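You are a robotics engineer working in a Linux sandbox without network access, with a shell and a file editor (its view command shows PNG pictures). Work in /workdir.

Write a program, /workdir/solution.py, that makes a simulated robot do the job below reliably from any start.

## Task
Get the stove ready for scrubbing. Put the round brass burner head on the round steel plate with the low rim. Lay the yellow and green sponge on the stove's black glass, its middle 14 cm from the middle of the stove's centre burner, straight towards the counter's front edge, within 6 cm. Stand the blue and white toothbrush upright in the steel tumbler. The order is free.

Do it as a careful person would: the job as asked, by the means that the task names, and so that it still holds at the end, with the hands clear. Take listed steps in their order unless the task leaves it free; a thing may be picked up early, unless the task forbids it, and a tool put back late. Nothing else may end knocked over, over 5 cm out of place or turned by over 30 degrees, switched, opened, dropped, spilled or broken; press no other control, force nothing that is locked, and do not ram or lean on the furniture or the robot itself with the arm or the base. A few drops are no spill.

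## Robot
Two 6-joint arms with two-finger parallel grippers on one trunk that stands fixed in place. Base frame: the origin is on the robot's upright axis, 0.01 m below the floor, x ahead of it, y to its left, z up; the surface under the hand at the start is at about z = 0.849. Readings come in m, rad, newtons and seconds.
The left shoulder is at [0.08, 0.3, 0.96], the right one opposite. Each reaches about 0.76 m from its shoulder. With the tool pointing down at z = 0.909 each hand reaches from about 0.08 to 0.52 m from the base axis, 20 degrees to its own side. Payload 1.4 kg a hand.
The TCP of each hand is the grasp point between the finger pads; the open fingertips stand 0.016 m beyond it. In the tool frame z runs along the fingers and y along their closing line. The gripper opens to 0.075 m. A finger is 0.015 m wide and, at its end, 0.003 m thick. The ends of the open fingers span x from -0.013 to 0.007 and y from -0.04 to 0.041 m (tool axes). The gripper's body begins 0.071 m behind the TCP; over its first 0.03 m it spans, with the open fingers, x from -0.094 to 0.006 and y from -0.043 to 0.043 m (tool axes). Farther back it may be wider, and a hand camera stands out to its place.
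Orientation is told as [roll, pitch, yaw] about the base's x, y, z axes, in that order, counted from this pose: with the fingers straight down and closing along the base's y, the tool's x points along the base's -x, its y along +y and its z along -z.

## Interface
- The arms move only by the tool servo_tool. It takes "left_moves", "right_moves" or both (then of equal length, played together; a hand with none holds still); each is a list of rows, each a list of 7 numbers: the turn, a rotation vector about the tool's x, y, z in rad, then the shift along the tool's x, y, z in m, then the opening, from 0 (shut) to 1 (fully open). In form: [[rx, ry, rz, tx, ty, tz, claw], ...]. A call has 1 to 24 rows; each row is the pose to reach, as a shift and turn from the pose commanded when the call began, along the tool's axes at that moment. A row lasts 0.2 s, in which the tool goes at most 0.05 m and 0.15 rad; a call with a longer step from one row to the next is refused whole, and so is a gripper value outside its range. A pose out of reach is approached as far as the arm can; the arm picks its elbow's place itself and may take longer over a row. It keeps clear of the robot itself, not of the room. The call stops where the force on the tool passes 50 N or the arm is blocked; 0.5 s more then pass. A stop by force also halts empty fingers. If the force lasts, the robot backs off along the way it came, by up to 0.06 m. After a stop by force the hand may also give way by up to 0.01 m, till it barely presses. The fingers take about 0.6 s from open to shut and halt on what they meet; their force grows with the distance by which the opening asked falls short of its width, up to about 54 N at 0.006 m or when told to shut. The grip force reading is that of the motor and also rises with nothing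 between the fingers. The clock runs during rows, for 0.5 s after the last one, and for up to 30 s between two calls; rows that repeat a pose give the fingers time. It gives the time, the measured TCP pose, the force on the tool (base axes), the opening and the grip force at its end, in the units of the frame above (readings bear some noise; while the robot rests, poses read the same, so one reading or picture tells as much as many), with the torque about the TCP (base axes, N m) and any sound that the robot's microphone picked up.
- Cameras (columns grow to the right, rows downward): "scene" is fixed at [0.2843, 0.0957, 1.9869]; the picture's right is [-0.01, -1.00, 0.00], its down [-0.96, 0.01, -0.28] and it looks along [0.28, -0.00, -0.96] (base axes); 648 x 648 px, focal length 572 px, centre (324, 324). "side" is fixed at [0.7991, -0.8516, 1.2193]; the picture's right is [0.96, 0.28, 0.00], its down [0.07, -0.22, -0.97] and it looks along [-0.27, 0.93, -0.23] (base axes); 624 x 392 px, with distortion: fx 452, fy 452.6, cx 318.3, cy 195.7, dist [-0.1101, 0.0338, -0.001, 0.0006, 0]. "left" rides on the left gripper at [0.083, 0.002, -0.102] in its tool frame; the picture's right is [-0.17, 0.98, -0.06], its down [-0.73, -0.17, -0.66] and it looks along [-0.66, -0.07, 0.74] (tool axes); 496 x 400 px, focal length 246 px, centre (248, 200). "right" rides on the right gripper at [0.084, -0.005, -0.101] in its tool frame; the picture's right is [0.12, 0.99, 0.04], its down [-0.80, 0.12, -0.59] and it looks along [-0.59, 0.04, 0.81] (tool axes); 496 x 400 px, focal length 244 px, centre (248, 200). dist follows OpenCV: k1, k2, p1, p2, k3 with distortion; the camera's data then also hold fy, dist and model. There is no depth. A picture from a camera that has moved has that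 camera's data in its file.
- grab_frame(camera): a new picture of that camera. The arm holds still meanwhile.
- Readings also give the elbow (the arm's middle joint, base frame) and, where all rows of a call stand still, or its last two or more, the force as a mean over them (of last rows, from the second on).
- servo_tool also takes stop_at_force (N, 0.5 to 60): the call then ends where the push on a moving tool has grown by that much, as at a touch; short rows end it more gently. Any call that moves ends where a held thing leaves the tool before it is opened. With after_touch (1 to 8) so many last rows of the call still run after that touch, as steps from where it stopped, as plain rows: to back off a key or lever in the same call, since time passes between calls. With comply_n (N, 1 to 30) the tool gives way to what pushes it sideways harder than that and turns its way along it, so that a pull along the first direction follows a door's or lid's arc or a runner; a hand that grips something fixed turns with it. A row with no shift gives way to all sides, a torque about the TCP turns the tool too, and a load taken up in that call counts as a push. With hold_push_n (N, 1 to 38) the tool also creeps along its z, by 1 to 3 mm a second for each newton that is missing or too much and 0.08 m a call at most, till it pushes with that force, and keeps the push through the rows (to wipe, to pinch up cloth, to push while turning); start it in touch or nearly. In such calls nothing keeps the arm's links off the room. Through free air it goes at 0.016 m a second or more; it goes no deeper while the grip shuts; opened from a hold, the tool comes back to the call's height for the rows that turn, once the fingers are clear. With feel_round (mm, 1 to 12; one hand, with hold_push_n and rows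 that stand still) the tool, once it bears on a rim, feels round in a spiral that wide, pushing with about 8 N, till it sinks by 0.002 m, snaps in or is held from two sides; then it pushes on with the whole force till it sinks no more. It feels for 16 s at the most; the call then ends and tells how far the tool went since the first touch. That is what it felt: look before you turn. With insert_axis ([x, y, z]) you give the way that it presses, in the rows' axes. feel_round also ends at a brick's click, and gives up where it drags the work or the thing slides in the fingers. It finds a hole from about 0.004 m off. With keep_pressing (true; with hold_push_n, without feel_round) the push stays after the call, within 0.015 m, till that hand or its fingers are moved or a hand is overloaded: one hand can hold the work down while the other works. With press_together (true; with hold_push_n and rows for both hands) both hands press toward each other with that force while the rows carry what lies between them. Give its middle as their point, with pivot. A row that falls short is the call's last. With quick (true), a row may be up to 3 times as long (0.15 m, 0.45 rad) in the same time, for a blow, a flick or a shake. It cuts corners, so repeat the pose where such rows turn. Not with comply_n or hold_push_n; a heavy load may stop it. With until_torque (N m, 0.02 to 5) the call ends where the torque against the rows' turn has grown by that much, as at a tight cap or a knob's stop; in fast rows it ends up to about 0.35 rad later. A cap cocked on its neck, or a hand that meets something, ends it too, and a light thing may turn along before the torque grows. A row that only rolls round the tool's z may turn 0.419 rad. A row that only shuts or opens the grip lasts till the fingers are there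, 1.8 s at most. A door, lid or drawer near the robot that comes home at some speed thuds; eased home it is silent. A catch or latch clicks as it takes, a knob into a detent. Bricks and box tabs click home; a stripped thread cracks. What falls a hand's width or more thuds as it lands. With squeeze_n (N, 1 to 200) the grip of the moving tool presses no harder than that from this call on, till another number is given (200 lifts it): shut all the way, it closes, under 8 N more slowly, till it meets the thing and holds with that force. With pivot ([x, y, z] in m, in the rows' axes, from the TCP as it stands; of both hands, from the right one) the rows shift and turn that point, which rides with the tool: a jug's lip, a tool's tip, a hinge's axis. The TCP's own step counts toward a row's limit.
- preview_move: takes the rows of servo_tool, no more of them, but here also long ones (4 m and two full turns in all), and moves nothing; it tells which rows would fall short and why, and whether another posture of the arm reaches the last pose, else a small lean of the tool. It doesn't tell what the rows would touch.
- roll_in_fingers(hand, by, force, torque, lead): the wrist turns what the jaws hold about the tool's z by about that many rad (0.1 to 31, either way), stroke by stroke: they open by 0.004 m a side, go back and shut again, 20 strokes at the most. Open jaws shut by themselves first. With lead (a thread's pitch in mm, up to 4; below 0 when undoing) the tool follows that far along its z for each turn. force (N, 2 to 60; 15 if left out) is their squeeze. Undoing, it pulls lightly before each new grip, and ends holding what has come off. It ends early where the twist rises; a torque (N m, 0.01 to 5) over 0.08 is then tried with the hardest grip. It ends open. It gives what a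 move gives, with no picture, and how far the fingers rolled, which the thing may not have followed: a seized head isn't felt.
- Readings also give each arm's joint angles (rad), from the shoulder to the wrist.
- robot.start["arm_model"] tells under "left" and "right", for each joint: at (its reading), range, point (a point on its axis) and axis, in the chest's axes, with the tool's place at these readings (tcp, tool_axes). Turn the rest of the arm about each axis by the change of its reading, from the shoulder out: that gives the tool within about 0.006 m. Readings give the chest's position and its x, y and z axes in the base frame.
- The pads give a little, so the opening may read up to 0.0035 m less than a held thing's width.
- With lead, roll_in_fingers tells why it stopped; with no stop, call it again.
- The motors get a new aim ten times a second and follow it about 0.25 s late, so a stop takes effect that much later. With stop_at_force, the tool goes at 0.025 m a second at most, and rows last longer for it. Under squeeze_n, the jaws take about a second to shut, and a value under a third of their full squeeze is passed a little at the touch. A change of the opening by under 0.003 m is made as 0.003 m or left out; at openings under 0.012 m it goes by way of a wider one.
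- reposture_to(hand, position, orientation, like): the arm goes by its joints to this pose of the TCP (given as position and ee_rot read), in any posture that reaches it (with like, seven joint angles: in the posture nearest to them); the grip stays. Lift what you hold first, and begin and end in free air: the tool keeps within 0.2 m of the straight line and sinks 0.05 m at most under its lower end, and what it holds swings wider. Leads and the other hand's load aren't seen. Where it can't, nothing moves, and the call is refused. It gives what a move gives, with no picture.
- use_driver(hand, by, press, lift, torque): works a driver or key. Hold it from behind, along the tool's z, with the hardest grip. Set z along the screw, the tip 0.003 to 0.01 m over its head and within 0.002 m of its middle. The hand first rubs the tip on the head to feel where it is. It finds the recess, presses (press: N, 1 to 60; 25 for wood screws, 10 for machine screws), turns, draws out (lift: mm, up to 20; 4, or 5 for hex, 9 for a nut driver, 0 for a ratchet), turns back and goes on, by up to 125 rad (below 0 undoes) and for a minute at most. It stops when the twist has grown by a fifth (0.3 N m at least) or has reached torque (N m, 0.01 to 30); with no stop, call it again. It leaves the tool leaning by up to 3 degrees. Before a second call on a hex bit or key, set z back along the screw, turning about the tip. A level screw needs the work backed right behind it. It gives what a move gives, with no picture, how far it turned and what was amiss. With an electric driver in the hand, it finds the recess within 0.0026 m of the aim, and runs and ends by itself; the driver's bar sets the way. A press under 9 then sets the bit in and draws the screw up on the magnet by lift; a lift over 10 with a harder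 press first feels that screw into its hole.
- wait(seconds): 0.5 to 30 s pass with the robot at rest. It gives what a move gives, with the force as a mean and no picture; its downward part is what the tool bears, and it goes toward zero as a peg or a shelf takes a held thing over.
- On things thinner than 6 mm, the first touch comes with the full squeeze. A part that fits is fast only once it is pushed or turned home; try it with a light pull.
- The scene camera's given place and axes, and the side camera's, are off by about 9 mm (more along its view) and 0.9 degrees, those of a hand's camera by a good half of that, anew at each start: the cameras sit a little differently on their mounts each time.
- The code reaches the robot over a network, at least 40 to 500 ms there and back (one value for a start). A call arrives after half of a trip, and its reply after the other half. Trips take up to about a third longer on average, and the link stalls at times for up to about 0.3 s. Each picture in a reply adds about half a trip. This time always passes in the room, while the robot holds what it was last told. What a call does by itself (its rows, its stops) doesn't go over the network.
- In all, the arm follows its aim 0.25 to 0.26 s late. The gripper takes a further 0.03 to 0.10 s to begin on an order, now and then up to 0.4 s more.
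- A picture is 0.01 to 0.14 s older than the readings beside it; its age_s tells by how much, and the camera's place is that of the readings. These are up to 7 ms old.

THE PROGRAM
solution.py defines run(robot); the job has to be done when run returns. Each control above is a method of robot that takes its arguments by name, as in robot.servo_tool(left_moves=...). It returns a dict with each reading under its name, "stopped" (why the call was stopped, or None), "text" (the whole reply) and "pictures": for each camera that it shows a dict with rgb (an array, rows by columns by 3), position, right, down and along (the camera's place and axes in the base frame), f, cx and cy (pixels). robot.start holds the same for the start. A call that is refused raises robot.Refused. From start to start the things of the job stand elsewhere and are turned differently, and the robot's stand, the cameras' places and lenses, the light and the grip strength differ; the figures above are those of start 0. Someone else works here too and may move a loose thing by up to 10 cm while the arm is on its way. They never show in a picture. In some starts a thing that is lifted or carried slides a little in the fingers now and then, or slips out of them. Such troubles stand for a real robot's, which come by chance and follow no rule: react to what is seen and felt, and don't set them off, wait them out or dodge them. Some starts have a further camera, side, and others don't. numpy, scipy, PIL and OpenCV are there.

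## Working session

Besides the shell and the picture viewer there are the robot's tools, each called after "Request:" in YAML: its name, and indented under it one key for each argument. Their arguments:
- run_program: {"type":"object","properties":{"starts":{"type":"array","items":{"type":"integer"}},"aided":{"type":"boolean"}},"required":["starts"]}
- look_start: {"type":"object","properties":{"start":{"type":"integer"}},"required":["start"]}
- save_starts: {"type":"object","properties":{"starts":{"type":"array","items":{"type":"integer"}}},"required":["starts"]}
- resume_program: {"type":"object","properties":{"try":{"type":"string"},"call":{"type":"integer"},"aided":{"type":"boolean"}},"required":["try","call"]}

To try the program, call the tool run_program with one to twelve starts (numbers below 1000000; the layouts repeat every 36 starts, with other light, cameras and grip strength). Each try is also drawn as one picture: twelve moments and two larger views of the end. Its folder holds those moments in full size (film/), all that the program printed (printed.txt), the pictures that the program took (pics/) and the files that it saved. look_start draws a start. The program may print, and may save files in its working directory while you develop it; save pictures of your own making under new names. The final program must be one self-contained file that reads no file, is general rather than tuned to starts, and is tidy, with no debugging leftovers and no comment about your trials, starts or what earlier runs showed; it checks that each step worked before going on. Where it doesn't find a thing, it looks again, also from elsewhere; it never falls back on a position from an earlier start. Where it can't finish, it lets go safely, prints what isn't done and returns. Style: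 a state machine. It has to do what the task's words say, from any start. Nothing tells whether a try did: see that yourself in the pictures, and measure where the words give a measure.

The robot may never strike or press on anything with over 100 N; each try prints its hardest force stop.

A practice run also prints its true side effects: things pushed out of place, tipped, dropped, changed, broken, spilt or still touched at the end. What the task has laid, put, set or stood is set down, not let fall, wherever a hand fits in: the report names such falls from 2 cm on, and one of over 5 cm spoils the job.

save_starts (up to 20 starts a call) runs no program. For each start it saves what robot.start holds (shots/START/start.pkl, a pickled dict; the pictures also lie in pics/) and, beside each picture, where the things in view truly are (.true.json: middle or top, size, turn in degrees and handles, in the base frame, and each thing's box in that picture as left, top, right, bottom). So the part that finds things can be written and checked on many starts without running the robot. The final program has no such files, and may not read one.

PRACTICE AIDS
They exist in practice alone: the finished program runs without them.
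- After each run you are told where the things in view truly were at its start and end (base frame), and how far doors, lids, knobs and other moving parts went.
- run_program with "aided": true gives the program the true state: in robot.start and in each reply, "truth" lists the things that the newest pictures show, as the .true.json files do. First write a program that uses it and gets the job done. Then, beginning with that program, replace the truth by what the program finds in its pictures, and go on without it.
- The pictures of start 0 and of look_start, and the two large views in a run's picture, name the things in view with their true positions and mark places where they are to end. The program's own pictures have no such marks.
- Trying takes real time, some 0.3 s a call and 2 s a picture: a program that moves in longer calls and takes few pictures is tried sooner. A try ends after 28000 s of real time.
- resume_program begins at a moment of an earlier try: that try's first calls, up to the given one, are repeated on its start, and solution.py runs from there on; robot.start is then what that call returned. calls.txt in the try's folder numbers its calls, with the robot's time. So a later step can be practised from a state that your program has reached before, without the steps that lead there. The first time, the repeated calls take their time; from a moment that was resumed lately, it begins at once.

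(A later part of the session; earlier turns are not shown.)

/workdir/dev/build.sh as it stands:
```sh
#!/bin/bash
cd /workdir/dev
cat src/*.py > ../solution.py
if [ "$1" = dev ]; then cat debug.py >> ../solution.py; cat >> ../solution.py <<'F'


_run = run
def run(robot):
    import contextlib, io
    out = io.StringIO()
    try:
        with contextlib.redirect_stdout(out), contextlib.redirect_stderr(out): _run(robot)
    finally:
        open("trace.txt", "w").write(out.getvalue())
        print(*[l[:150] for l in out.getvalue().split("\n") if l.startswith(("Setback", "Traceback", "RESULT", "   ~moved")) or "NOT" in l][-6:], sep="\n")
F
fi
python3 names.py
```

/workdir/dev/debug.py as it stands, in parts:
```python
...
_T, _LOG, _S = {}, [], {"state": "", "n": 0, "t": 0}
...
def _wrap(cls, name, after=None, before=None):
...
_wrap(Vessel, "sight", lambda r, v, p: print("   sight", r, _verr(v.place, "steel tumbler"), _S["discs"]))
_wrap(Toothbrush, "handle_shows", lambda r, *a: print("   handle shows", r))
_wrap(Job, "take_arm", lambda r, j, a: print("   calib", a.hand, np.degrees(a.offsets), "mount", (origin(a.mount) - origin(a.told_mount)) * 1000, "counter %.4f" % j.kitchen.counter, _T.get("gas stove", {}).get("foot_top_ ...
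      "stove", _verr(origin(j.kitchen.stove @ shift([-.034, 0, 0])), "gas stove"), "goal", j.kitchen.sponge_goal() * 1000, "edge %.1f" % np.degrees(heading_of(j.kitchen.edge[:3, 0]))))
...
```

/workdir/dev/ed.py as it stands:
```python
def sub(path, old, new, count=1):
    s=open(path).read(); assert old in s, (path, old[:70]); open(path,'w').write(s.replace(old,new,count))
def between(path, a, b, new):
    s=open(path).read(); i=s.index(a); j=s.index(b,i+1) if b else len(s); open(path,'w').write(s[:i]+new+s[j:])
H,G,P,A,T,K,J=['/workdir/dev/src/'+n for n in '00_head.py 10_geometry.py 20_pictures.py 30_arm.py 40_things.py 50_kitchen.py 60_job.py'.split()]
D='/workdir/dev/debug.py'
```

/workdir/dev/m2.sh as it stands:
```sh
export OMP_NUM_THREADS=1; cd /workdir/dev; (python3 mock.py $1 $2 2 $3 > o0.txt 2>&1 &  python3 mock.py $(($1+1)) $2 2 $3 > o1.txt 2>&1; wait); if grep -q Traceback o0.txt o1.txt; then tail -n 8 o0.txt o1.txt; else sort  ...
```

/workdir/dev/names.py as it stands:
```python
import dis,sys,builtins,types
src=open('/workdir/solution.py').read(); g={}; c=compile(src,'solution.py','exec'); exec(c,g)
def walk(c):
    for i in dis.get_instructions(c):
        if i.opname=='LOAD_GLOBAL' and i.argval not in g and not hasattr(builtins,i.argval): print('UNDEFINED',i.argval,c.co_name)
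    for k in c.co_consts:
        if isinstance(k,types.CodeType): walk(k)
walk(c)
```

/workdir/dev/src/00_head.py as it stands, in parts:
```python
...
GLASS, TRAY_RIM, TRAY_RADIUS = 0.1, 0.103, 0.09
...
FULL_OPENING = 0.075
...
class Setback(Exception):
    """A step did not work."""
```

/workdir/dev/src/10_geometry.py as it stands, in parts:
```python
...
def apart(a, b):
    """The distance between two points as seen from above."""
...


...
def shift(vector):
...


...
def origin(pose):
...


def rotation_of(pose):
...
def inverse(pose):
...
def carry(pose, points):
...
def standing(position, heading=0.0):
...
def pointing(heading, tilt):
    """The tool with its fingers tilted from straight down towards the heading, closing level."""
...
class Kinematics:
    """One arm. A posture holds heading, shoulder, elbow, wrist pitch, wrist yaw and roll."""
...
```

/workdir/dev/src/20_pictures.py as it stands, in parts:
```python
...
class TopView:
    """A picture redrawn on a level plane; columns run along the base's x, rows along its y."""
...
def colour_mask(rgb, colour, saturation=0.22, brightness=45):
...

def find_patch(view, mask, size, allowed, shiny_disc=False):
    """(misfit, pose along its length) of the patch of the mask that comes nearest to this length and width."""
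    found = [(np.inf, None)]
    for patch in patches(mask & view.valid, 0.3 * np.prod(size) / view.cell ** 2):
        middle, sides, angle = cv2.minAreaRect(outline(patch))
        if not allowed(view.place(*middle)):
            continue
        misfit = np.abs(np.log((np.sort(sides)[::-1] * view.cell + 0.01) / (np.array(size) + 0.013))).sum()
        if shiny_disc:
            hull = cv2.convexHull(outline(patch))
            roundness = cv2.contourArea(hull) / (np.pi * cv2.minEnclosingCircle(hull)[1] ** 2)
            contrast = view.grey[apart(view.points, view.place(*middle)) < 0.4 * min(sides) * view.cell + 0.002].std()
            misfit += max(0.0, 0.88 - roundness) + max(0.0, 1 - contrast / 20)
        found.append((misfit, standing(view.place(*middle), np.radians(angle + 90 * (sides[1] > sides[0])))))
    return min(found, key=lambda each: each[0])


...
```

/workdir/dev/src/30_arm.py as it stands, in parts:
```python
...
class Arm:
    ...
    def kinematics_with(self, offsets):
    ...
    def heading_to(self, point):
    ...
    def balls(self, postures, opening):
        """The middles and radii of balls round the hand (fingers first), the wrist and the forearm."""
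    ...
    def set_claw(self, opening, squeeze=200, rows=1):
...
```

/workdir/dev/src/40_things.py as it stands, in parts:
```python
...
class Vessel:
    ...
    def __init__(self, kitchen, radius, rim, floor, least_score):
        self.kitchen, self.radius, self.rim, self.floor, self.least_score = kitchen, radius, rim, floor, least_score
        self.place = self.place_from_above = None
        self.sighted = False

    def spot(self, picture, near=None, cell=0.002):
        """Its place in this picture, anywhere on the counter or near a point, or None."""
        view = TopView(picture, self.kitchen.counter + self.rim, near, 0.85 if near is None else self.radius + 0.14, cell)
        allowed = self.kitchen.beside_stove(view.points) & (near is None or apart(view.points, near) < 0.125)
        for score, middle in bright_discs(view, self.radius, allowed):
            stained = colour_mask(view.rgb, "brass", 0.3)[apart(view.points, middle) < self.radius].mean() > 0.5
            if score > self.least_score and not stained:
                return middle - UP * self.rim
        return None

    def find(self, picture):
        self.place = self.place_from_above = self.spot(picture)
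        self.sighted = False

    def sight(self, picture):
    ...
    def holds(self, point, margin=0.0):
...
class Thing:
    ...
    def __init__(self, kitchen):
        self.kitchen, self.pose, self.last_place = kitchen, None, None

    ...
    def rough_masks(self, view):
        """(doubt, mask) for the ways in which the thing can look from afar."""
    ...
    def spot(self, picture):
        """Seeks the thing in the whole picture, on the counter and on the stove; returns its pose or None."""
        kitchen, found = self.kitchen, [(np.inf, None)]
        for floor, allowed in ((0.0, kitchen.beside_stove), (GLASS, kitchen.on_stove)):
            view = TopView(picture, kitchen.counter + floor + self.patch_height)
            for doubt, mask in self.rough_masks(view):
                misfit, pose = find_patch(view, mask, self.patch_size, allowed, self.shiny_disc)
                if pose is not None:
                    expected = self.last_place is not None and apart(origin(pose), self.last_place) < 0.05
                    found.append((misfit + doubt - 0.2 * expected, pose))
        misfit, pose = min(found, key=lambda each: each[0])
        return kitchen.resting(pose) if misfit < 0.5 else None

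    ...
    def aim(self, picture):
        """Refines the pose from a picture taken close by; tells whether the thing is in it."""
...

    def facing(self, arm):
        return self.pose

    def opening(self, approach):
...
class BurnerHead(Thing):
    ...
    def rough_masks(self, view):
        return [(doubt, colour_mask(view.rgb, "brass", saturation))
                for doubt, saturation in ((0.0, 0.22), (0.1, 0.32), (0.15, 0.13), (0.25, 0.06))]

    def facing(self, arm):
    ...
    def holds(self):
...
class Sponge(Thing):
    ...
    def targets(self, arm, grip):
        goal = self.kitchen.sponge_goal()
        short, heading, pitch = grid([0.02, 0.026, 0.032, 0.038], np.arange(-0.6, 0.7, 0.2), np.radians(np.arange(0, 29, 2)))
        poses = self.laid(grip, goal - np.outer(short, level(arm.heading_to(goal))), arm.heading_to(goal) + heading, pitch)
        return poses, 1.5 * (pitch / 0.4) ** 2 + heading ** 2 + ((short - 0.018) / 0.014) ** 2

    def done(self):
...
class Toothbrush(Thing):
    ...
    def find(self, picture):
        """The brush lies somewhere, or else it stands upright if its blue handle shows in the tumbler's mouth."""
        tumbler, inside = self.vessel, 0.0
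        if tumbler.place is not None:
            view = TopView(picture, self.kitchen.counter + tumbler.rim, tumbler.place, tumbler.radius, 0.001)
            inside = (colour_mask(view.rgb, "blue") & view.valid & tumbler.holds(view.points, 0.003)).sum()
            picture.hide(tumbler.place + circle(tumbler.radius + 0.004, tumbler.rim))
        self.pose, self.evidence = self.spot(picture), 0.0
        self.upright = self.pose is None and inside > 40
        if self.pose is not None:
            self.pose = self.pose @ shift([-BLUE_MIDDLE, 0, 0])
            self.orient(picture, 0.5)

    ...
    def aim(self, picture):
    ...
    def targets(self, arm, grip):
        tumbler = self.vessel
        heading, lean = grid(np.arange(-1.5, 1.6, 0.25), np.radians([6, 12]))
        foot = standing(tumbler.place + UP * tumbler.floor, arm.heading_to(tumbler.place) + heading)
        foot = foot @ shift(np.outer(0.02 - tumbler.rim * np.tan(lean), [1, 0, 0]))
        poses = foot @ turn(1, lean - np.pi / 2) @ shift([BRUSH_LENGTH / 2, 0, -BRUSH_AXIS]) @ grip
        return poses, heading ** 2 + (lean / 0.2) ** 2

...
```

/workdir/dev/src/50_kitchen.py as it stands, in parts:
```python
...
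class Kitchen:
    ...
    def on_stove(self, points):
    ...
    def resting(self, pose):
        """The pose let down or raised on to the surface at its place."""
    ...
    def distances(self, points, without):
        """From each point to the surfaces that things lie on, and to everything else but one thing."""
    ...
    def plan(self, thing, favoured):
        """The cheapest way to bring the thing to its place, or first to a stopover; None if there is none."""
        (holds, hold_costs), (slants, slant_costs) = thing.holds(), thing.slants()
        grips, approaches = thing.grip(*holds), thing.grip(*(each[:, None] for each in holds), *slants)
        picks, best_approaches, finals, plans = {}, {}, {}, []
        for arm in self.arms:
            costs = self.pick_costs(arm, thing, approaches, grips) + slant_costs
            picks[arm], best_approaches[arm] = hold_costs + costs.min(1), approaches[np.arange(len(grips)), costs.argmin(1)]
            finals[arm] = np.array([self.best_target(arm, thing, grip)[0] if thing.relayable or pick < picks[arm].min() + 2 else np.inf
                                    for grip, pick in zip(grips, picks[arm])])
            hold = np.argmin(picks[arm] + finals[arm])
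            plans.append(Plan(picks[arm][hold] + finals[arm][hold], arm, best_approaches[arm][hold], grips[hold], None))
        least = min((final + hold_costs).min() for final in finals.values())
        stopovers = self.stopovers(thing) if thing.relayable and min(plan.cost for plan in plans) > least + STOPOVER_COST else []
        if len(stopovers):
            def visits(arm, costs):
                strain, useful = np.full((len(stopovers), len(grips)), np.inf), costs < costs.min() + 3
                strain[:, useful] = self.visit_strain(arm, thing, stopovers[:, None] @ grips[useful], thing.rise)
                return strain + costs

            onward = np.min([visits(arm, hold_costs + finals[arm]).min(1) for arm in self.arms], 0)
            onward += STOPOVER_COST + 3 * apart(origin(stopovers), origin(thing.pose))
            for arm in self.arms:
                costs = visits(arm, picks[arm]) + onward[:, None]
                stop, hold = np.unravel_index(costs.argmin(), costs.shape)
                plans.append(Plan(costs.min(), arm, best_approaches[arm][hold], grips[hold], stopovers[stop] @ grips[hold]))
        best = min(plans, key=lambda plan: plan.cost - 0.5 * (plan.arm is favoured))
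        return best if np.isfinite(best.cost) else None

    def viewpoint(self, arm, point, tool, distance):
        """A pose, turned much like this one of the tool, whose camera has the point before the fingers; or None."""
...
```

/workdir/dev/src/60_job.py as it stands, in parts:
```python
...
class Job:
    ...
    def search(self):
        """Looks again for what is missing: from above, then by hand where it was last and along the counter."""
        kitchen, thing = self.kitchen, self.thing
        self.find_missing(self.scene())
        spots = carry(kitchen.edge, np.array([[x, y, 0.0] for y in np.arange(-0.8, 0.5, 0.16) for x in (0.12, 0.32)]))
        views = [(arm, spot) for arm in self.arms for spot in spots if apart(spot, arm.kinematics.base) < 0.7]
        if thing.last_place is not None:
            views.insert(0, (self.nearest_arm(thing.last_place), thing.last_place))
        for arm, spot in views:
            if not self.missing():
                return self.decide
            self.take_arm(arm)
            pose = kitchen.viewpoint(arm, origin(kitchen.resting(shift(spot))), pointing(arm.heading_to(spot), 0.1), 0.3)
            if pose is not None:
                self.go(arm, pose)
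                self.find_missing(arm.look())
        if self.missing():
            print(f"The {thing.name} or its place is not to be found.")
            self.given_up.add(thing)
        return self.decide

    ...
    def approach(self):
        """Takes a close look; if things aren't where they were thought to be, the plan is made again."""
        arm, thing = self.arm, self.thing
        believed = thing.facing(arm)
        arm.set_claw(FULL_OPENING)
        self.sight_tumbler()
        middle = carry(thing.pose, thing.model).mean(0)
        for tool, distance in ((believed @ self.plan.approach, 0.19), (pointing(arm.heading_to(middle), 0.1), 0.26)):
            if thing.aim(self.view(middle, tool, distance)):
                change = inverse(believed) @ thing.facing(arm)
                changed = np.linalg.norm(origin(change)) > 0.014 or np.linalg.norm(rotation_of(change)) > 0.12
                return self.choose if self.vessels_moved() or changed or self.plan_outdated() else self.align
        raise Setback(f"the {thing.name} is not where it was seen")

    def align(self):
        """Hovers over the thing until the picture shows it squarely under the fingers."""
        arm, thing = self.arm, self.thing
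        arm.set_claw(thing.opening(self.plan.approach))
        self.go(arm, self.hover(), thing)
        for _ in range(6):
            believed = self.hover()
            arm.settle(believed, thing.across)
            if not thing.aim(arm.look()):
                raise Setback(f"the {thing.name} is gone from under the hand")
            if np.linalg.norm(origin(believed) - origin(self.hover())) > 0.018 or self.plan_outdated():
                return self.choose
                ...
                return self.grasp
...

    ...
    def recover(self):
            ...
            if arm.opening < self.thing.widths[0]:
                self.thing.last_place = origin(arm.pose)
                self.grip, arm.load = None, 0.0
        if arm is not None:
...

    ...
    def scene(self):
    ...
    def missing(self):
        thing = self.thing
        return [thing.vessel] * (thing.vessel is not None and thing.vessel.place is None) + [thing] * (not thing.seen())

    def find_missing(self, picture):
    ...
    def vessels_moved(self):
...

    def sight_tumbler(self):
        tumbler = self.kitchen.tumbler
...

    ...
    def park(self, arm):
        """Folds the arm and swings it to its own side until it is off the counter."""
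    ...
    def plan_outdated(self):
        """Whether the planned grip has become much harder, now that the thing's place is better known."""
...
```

```bash
cd /workdir/dev; python3 - <<'E'
from ed import *
sub(P,'''def find_patch(view, mask, size, allowed, shiny_disc=False):
    """(misfit, pose along its length) of the patch of the mask that comes nearest to this length and width."""
    found = [(np.inf, None)]
''','''def rate_patches(view, mask, size, shiny_disc=False):
    """Yields, for each patch of the mask, its misfit to this length and width and its pose along its length."""
''')
sub(P,'''        if not allowed(view.place(*middle)):
            continue
''','')
sub(P,"        if shiny_disc:\n","        if shiny_disc and misfit < 1:\n")
sub(P,'''        found.append((misfit, standing(view.place(*middle), np.radians(angle + 90 * (sides[1] > sides[0])))))
    return min(found, key=lambda each: each[0])
''','''        yield misfit, standing(view.place(*middle), np.radians(angle + 90 * (sides[1] > sides[0])))
''')
between(T,"        kitchen, found = self.kitchen, [(np.inf, None)]","        misfit, pose = min(found",'''        kitchen, found, camera = self.kitchen, [(np.inf, None)], origin(picture.pose)
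        for floor, allowed in ((0.0, kitchen.beside_stove), (GLASS, kitchen.on_stove)):
            view = TopView(picture, kitchen.counter + floor + self.patch_height)
            for doubt, mask in self.rough_masks(view):
                for misfit, pose in rate_patches(view, mask, self.patch_size, self.shiny_disc):
                    place = origin(pose)
                    if allowed(place) and apart(place, camera) < 2 * (camera - place)[2]:
                        expected = self.last_place is not None and apart(place, self.last_place) < 0.05
                        refuted = sum(apart(place, each) < 0.02 for each in self.empty_places)
                        found.append((misfit + doubt - 0.2 * expected + 0.2 * refuted, pose))
''')
sub(T,"self.kitchen, self.pose, self.last_place = kitchen, None, None","self.kitchen, self.pose, self.last_place, self.empty_places = kitchen, None, None, []")
between(T,'''        return [(doubt, colour_mask(view.rgb, "brass", saturation))''',"\n    def facing(self, arm):\n        return standing",'''        masks = [colour_mask(view.rgb, "brass", saturation) for saturation in (0.22, 0.32, 0.13, 0.06)]
        in_glare = self.vessel.holds(view.points)
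        return [(0.0, masks[0]), (0.1, masks[1]), (0.05, masks[2] & in_glare), (0.1, masks[3] & in_glare)]
''')
sub(T,'''        self.sighted = False

    def spot(self, picture, near=None, cell=0.002):
        """Its place in this picture, anywhere on the counter or near a point, or None."""''','''        self.sighted = self.found = False

    def spot(self, picture, near=None, cell=0.002):
        """Its place in this picture, anywhere on the counter or near a point, or None. Where it was, less will do."""''')
sub(T,'''            if score > self.least_score and not stained:''','''            expected = self.place is not None and apart(middle, self.place) < 0.015
            if score + 0.2 * expected > self.least_score and not stained:''')
sub(T,'''        self.place = self.place_from_above = self.spot(picture)
        self.sighted = False
''','''        """A vessel that is not found still counts as an obstacle where it was."""
        place = self.spot(picture)
        self.found, self.sighted = place is not None, False
        if self.found:
            self.place = self.place_from_above = place

    def seen(self):
        return self.found
''')
sub(J,'''        thing = self.thing
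        return [thing.vessel] * (thing.vessel is not None and thing.vessel.place is None) + [thing] * (not thing.seen())
''','''        return [each for each in (self.thing.vessel, self.thing) if each is not None and not each.seen()]
''')
sub(T,'''(colour_mask(view.rgb, "blue") & view.valid & tumbler''','''(colour_mask(view.rgb, "blue", 0.15, 25) & view.valid & tumbler''')
sub(T,"        if tumbler.place is not None:\n            view = TopView(picture, self.kitchen.counter + tumbler.rim","        if tumbler.seen():\n            view = TopView(picture, self.kitchen.counter + tumbler.rim")
sub(T,"inside > 40","inside > 25")
sub(T,"np.radians([6, 12]))","np.radians([10, 14]))")
sub(T,"0.02 - tumbler.rim * np.tan(lean)","0.024 - tumbler.rim * np.tan(lean)")
sub(T,"heading ** 2 + (lean / 0.2) ** 2","heading ** 2 + ((lean - 0.22) / 0.1) ** 2")
sub(T,'''        return poses, 1.5 * (pitch / 0.4) ** 2 + heading ** 2 + ((short - 0.018) / 0.014) ** 2
''','''        free = (self.kitchen.distances(carry(poses @ inverse(grip), self.balls[:, :3]), self)[1] > 0.017).all(-1)
        return poses, np.where(free, 1.5 * (pitch / 0.4) ** 2 + heading ** 2 + ((short - 0.018) / 0.014) ** 2, np.inf)
''')
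between(J,"        believed = thing.facing(arm)\n        arm.set_claw(FULL_OPENING)","    def align(self):",'''        believed, middle = thing.facing(arm), carry(thing.pose, thing.model).mean(0)
        arm.set_claw(FULL_OPENING)
        self.sight_tumbler()
        for tool, distance in ((believed @ self.plan.approach, 0.19), (pointing(arm.heading_to(middle), 0.1), 0.26)):
            if thing.aim(self.view(middle, tool, distance)):
                self.anchor(origin(believed))
                change = inverse(believed) @ thing.facing(arm)
                changed = np.linalg.norm(origin(change)) > 0.014 or np.linalg.norm(rotation_of(change)) > 0.12
                return self.choose if self.vessels_moved() or changed or self.plan_outdated() else self.align
        thing.empty_places.append(middle)
        raise Setback(f"the {thing.name} is not where it was seen")

''')
sub(J,'''    def sight_tumbler(self):''','''    def anchor(self, place):
        """Far out over the stove the arm's readings err the most: a thing that has not moved there corrects them."""
        offset = origin(self.thing.pose) - place
        if self.kitchen.on_stove(place) and 0.008 < np.linalg.norm(offset) < 0.03:
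            pose = self.thing.spot(self.scene())
            if pose is None or apart(origin(pose), place) < 0.006:
                self.arm.kinematics = Kinematics(self.arm.kinematics.base - 0.8 * offset)
                self.thing.pose = shift(-0.8 * offset) @ self.thing.pose

    def sight_tumbler(self):''')
sub(J,'''        for arm in self.arms:
            self.park(arm)
        picture = self.scene()
        for each in (*self''','''        for arm in self.arms:
            self.park(arm)
            arm.kinematics = arm.kinematics_with(arm.offsets)
        picture = self.scene()
        for each in (*self''')
sub(J,"kitchen.viewpoint(arm, origin(kitchen.resting(shift(spot))), pointing","kitchen.viewpoint(arm, spot, pointing")
sub(J,"views = [(arm, spot) for arm in self.arms for spot in spots if","spots = [origin(kitchen.resting(shift(spot))) for spot in spots]\n        views = [(arm, spot) for arm in self.arms for spot in spots if")
sub(J,"self.thing.last_place = origin(arm.pose)\n","self.thing.last_place = origin(self.kitchen.resting(arm.pose))\n")
sub(D,'''_wrap(Toothbrush, "handle_shows"''','''_wrap(Job, "anchor", lambda r, j, p: np.any(d := j.arm.kinematics.base - j.arm.kinematics_with(j.arm.offsets).base) and print("   anchor", d * 1000))
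_wrap(Toothbrush, "handle_shows"''')
sub(D,'''_wrap(Job, "take_arm", lambda r, j, a: print(''','''_wrap(Job, "take_arm", lambda r, j, a: _S["state"] != "search" and print(''')
E
./build.sh dev; bash m2.sh 0 36
```

```text
22  bul spl tor room 4 grasp:to out 0 
24  bul spl tor room 5 grasp:sp out 0 
26  bur spr tor tor room 8 grasp:sp out 0 
```

Request:
run_program:
  starts: [1,2,9,10,11,12]
  aided: true

```text
start 1: the program ran to its end; ended at 306 s after 219 calls; force stops 0; side effects: none; picture: runs/012_start1/film.png
truly, at the start (base frame, m): small burner head middle [0.786, 0.294, 0.961], turned -85.0 degrees; steel plate middle [0.588, 0.078, 0.862], turned 165.0 degrees; sponge middle [0.573, 0.321, 0.865]; gas stove middle [0.94, 0.309, 0.906], turned -85.0 degrees; old toothbrush middle [0.566, -0.264, 0.857], turned 118.0 degrees; steel tumbler middle [0.665, -0.211, 0.895], turned 19.0 degrees; large burner knob middle [0.717, 0.352, 0.909], turned to 0.0 degrees (shut 0.0, open 170.0); small burner knob middle [0.723, 0.286, 0.909], turned to 0.0 degrees (shut 0.0, open 170.0); medium burner knob middle [0.729, 0.22, 0.909], turned to 0.0 degrees (shut 0.0, open 170.0); top stove unit pan drawer middle [0.717, 0.138, 0.729], slid to 0.0 (shut 0.0, open 0.475)
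truly, at the end (base frame, m): small burner head middle [0.554, 0.08, 0.865], turned -89.0 degrees; steel plate middle [0.588, 0.078, 0.862], turned 165.0 degrees; sponge middle [0.573, 0.321, 0.865]; gas stove middle [0.94, 0.309, 0.906], turned -85.0 degrees; old toothbrush middle [0.683, -0.148, 0.935], turned -173.0 degrees; steel tumbler middle [0.712, -0.147, 0.895], turned 20.0 degrees
truly, parts that move: large burner knob turns from 0 (shut) to 170 (open) degrees: 0 at the start, 0 to 0 on the way, 0 at the end; small burner knob turns from 0 (shut) to 170 (open) degrees: 0 at the start, 0 to 0 on the way, 0 at the end; medium burner knob turns from 0 (shut) to 170 (open) degrees: 0 at the start, 0 to 0 on the way, 0 at the end; top stove unit pan drawer slides from 0 (shut) to 475 (open) mm: 0 at the start, 0 to 0 on the way, 0 at the end; middle stove unit pan drawer slides from 0 (shut) to 475 (open) mm: 0 at the start, 0 to 0 on the way, 0 at the end
Setback: the sponge is gone from under the hand
Setback: the sponge is gone from under the hand
Setback: the sponge is gone from under the hand
   ~moved steel tumbler [0.665, -0.211, 0.895] [0.712, -0.147, 0.895] call 169
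The sponge is NOT on the glass before the centre burner.
RESULT head 34 z3 t0 | sponge 262 b401 z16 | brush 29 z86 t118 tumbler t0

start 2: the program ran to its end; ended at 402 s after 240 calls; force stops 0; side effects: none; picture: runs/012_start2/film.png
truly, at the start (base frame, m): small burner head middle [0.025, 0.867, 0.946], turned -1.0 degrees; steel plate middle [0.227, 0.604, 0.847], turned 5.0 degrees; sponge middle [-0.001, 0.607, 0.85]; gas stove middle [0.026, 1.022, 0.891], turned -1.0 degrees; old toothbrush middle [0.565, 0.682, 0.842], turned 117.0 degrees; steel tumbler middle [0.466, 0.609, 0.88], turned 3.0 degrees
truly, at the end (base frame, m): small burner head middle [0.233, 0.609, 0.85], turned -35.0 degrees; steel plate middle [0.227, 0.604, 0.847], turned 5.0 degrees; sponge middle [0.043, 0.907, 0.95]; gas stove middle [0.026, 1.022, 0.891], turned -1.0 degrees; old toothbrush middle [0.482, 0.627, 0.924], turned 40.0 degrees; steel tumbler middle [0.467, 0.611, 0.88], turned 3.0 degrees
truly, parts that move: small burner knob turns from 0 (shut) to 170 (open) degrees: 0 at the start, 0 to 0 on the way, 0 at the end; medium burner knob turns from 0 (shut) to 170 (open) degrees: 0 at the start, 0 to 0 on the way, 0 at the end; large burner knob turns from 0 (shut) to 170 (open) degrees: 0 at the start, 0 to 0 on the way, 0 at the end; top stove unit pan drawer slides from 0 (shut) to 475 (open) mm: 0 at the start, 0 to 0 on the way, 0 at the end; middle stove unit pan drawer slides from 0 (shut) to 475 (open) mm: 0 at the start, 0 to 0 on the way, 0 at the end
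Setback: the left arm stopped short (stopped in row 5 (left hand): the held thing left the tool; the commanded pose is now the measured one)
Setback: the left arm stopped short (stopped in row 17 (left hand): the held thing left the tool; the commanded pose is now the measured one)
RESULT head 8 z3 t0 | sponge 10 b150 z116 | brush 22 z90 t61 tumbler t0

start 9: the program ran to its end; ended at 358 s after 216 calls; force stops 0; side effects: tumbler tipped; tumbler was pushed out of place; toothbrush was dropped, not set down; picture: runs/012_start9/film.png
truly, at the start (base frame, m): small burner head middle [0.72, 0.399, 0.956], turned -96.0 degrees; steel plate middle [0.438, 0.172, 0.857], turned 78.0 degrees; sponge middle [0.4, 0.419, 0.86]; gas stove middle [0.875, 0.383, 0.901], turned -96.0 degrees; old toothbrush middle [0.467, -0.129, 0.852], turned -113.0 degrees; steel tumbler middle [0.557, -0.138, 0.89], turned 140.0 degrees; medium burner knob middle [0.65, 0.338, 0.904], turned to 0.0 degrees (shut 0.0, open 170.0); top stove unit pan drawer middle [0.594, 0.276, 0.724], slid to 0.0 (shut 0.0, open 0.475); pan support middle [0.602, -0.476, 0.87], turned -116.0 degrees; small burner knob middle [0.657, 0.403, 0.904], turned to 0.0 degrees (shut 0.0, open 170.0); large burner knob middle [0.664, 0.469, 0.904], turned to 0.0 degrees (shut 0.0, open 170.0); lighter button middle [0.552, -0.612, 0.855], slid to -0.0 (shut 0.0, open 0.016); gas lighter middle [0.542, -0.707, 0.855], turned -96.0 degrees; pan support middle [0.79, -0.387, 0.87], turned -140.0 degrees; medium burner drip tray middle [0.769, 0.149, 0.942], turned -96.0 degrees; middle stove unit pan drawer middle [0.588, 0.277, 0.489], slid to 0.0 (shut 0.0, open 0.475)
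truly, at the end (base frame, m): small burner head middle [0.423, 0.168, 0.86], turned -108.0 degrees; steel plate middle [0.438, 0.172, 0.857], turned 78.0 degrees; sponge middle [0.771, 0.393, 0.96]; gas stove middle [0.875, 0.383, 0.901], turned -96.0 degrees; old toothbrush middle [0.697, -0.092, 0.857], turned 25.0 degrees; steel tumbler middle [0.623, -0.125, 0.874], turned 118.0 degrees
truly, parts that move: medium burner knob turns from 0 (shut) to 170 (open) degrees: 0 at the start, 0 to 0 on the way, 0 at the end; top stove unit pan drawer slides from 0 (shut) to 475 (open) mm: 0 at the start, 0 to 0 on the way, 0 at the end; small burner knob turns from 0 (shut) to 170 (open) degrees: 0 at the start, 0 to 0 on the way, 0 at the end; large burner knob turns from 0 (shut) to 170 (open) degrees: 0 at the start, 0 to 0 on the way, 0 at the end; lighter button slides from 0 (shut) to 16 (open) mm: -0 at the start, -0 to -0 on the way, -0 at the end; middle stove unit pan drawer slides from 0 (shut) to 475 (open) mm: 0 at the start, 0 to 0 on the way, 0 at the end
The toothbrush is NOT upright in the tumbler.
RESULT head 16 z3 t0 | sponge 2 b138 z116 | brush 81 z13 t16 tumbler t83

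start 10: the program ran to its end; ended at 364 s after 223 calls; force stops 0; side effects: none; picture: runs/012_start10/film.png
truly, at the start (base frame, m): small burner head middle [0.037, 0.868, 0.95], turned 16.0 degrees; steel plate middle [0.256, 0.613, 0.851], turned -91.0 degrees; sponge middle [0.048, 0.583, 0.855]; gas stove middle [-0.007, 1.017, 0.895], turned 16.0 degrees; old toothbrush middle [0.599, 0.613, 0.847], turned -74.0 degrees; steel tumbler middle [0.418, 0.685, 0.885], turned -61.0 degrees
truly, at the end (base frame, m): small burner head middle [0.264, 0.621, 0.854], turned -19.0 degrees; steel plate middle [0.257, 0.616, 0.851], turned -91.0 degrees; sponge middle [-0.003, 0.904, 0.955]; gas stove middle [-0.007, 1.017, 0.895], turned 16.0 degrees; old toothbrush middle [0.433, 0.707, 0.928], turned 59.0 degrees; steel tumbler middle [0.421, 0.688, 0.885], turned -61.0 degrees
truly, parts that move: large burner knob turns from 0 (shut) to 170 (open) degrees: 0 at the start, 0 to 0 on the way, 0 at the end; small burner knob turns from 0 (shut) to 170 (open) degrees: 0 at the start, 0 to 0 on the way, 0 at the end; medium burner knob turns from 0 (shut) to 170 (open) degrees: 0 at the start, 0 to 0 on the way, 0 at the end; top stove unit pan drawer slides from 0 (shut) to 475 (open) mm: 0 at the start, 0 to 0 on the way, 0 at the end; middle stove unit pan drawer slides from 0 (shut) to 475 (open) mm: 0 at the start, 0 to 0 on the way, 0 at the end
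Setback: the fingers missed the toothbrush
RESULT head 9 z3 t0 | sponge 7 b146 z117 | brush 22 z90 t62 tumbler t0

start 11: the program ran to its end; ended at 244 s after 157 calls; force stops 0; side effects: none; picture: runs/012_start11/film.png
truly, at the start (base frame, m): small burner head middle [0.737, 0.389, 0.944], turned -94.0 degrees; steel plate middle [0.488, 0.214, 0.845], turned -91.0 degrees; sponge middle [0.536, 0.411, 0.849]; gas stove middle [0.892, 0.379, 0.889], turned -94.0 degrees; old toothbrush middle [0.431, -0.172, 0.841], turned -110.0 degrees; steel tumbler middle [0.539, -0.093, 0.879], turned 128.0 degrees; medium burner knob middle [0.669, 0.326, 0.892], turned to 0.0 degrees (shut 0.0, open 170.0); top stove unit pan drawer middle [0.616, 0.262, 0.713], slid to 0.0 (shut 0.0, open 0.475); small burner knob middle [0.674, 0.392, 0.892], turned to 0.0 degrees (shut 0.0, open 170.0); pan support middle [0.621, -0.504, 0.858], turned -108.0 degrees; large burner knob middle [0.678, 0.457, 0.892], turned to 0.0 degrees (shut 0.0, open 170.0); lighter button middle [0.605, -0.627, 0.843], slid to -0.0 (shut 0.0, open 0.016); medium burner drip tray middle [0.795, 0.141, 0.931], turned -94.0 degrees; gas lighter middle [0.599, -0.722, 0.843], turned -94.0 degrees
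truly, at the end (base frame, m): small burner head middle [0.474, 0.211, 0.848], turned -96.0 degrees; steel plate middle [0.488, 0.214, 0.845], turned -91.0 degrees; sponge middle [0.777, 0.39, 0.949]; gas stove middle [0.892, 0.379, 0.889], turned -94.0 degrees; old toothbrush middle [0.562, -0.083, 0.922], turned 26.0 degrees; steel tumbler middle [0.542, -0.092, 0.879], turned 128.0 degrees
truly, parts that move: medium burner knob turns from 0 (shut) to 170 (open) degrees: 0 at the start, 0 to 0 on the way, 0 at the end; top stove unit pan drawer slides from 0 (shut) to 475 (open) mm: 0 at the start, 0 to 0 on the way, 0 at the end; small burner knob turns from 0 (shut) to 170 (open) degrees: 0 at the start, 0 to 0 on the way, 0 at the end; large burner knob turns from 0 (shut) to 170 (open) degrees: 0 at the start, 0 to 0 on the way, 0 at the end; lighter button slides from 0 (shut) to 16 (open) mm: -0 at the start, -0 to -0 on the way, -0 at the end; middle stove unit pan drawer slides from 0 (shut) to 475 (open) mm: 0 at the start, 0 to 0 on the way, 0 at the end
RESULT head 14 z3 t0 | sponge 10 b150 z117 | brush 22 z90 t61 tumbler t0

start 12: the program ran to its end; ended at 259 s after 158 calls; force stops 0; side effects: none; picture: runs/012_start12/film.png
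truly, at the start (base frame, m): small burner head middle [0.758, 0.257, 0.955], turned -105.0 degrees; steel plate middle [0.467, 0.12, 0.856], turned 169.0 degrees; sponge middle [0.451, 0.316, 0.859]; gas stove middle [0.908, 0.217, 0.9], turned -105.0 degrees; old toothbrush middle [0.45, -0.131, 0.851], turned 153.0 degrees; steel tumbler middle [0.418, -0.284, 0.889], turned 149.0 degrees; top stove unit pan drawer middle [0.558, 0.126, 0.723], slid to 0.0 (shut 0.0, open 0.475); pan support middle [0.783, -0.297, 0.869], turned -89.0 degrees; medium burner knob middle [0.679, 0.208, 0.903], turned to 0.0 degrees (shut 0.0, open 170.0); small burner knob middle [0.696, 0.272, 0.903], turned to 0.0 degrees (shut 0.0, open 170.0); pan support middle [0.577, -0.606, 0.869], turned -77.0 degrees; large burner knob middle [0.714, 0.336, 0.903], turned to 0.0 degrees (shut 0.0, open 170.0); pan support middle [0.824, -0.527, 0.869], turned -73.0 degrees; medium burner drip tray middle [0.765, 0.003, 0.941], turned -105.0 degrees
truly, at the end (base frame, m): small burner head middle [0.458, 0.133, 0.859], turned -152.0 degrees; steel plate middle [0.467, 0.12, 0.856], turned 169.0 degrees; sponge middle [0.797, 0.225, 0.959]; gas stove middle [0.908, 0.217, 0.9], turned -105.0 degrees; old toothbrush middle [0.439, -0.285, 0.933], turned 4.0 degrees; steel tumbler middle [0.417, -0.284, 0.889], turned 149.0 degrees
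truly, parts that move: top stove unit pan drawer slides from 0 (shut) to 475 (open) mm: 0 at the start, 0 to 0 on the way, 0 at the end; medium burner knob turns from 0 (shut) to 170 (open) degrees: 0 at the start, 0 to 0 on the way, 0 at the end; small burner knob turns from 0 (shut) to 170 (open) degrees: 0 at the start, 0 to 0 on the way, 0 at the end; large burner knob turns from 0 (shut) to 170 (open) degrees: 0 at the start, 0 to 0 on the way, 0 at the end; middle stove unit pan drawer slides from 0 (shut) to 475 (open) mm: 0 at the start, 0 to 0 on the way, 0 at the end; lighter button slides from 0 (shut) to 16 (open) mm: -0 at the start, -0 to -0 on the way, -0 at the end
RESULT head 16 z3 t0 | sponge 5 b145 z116 | brush 22 z90 t62 tumbler t0
```

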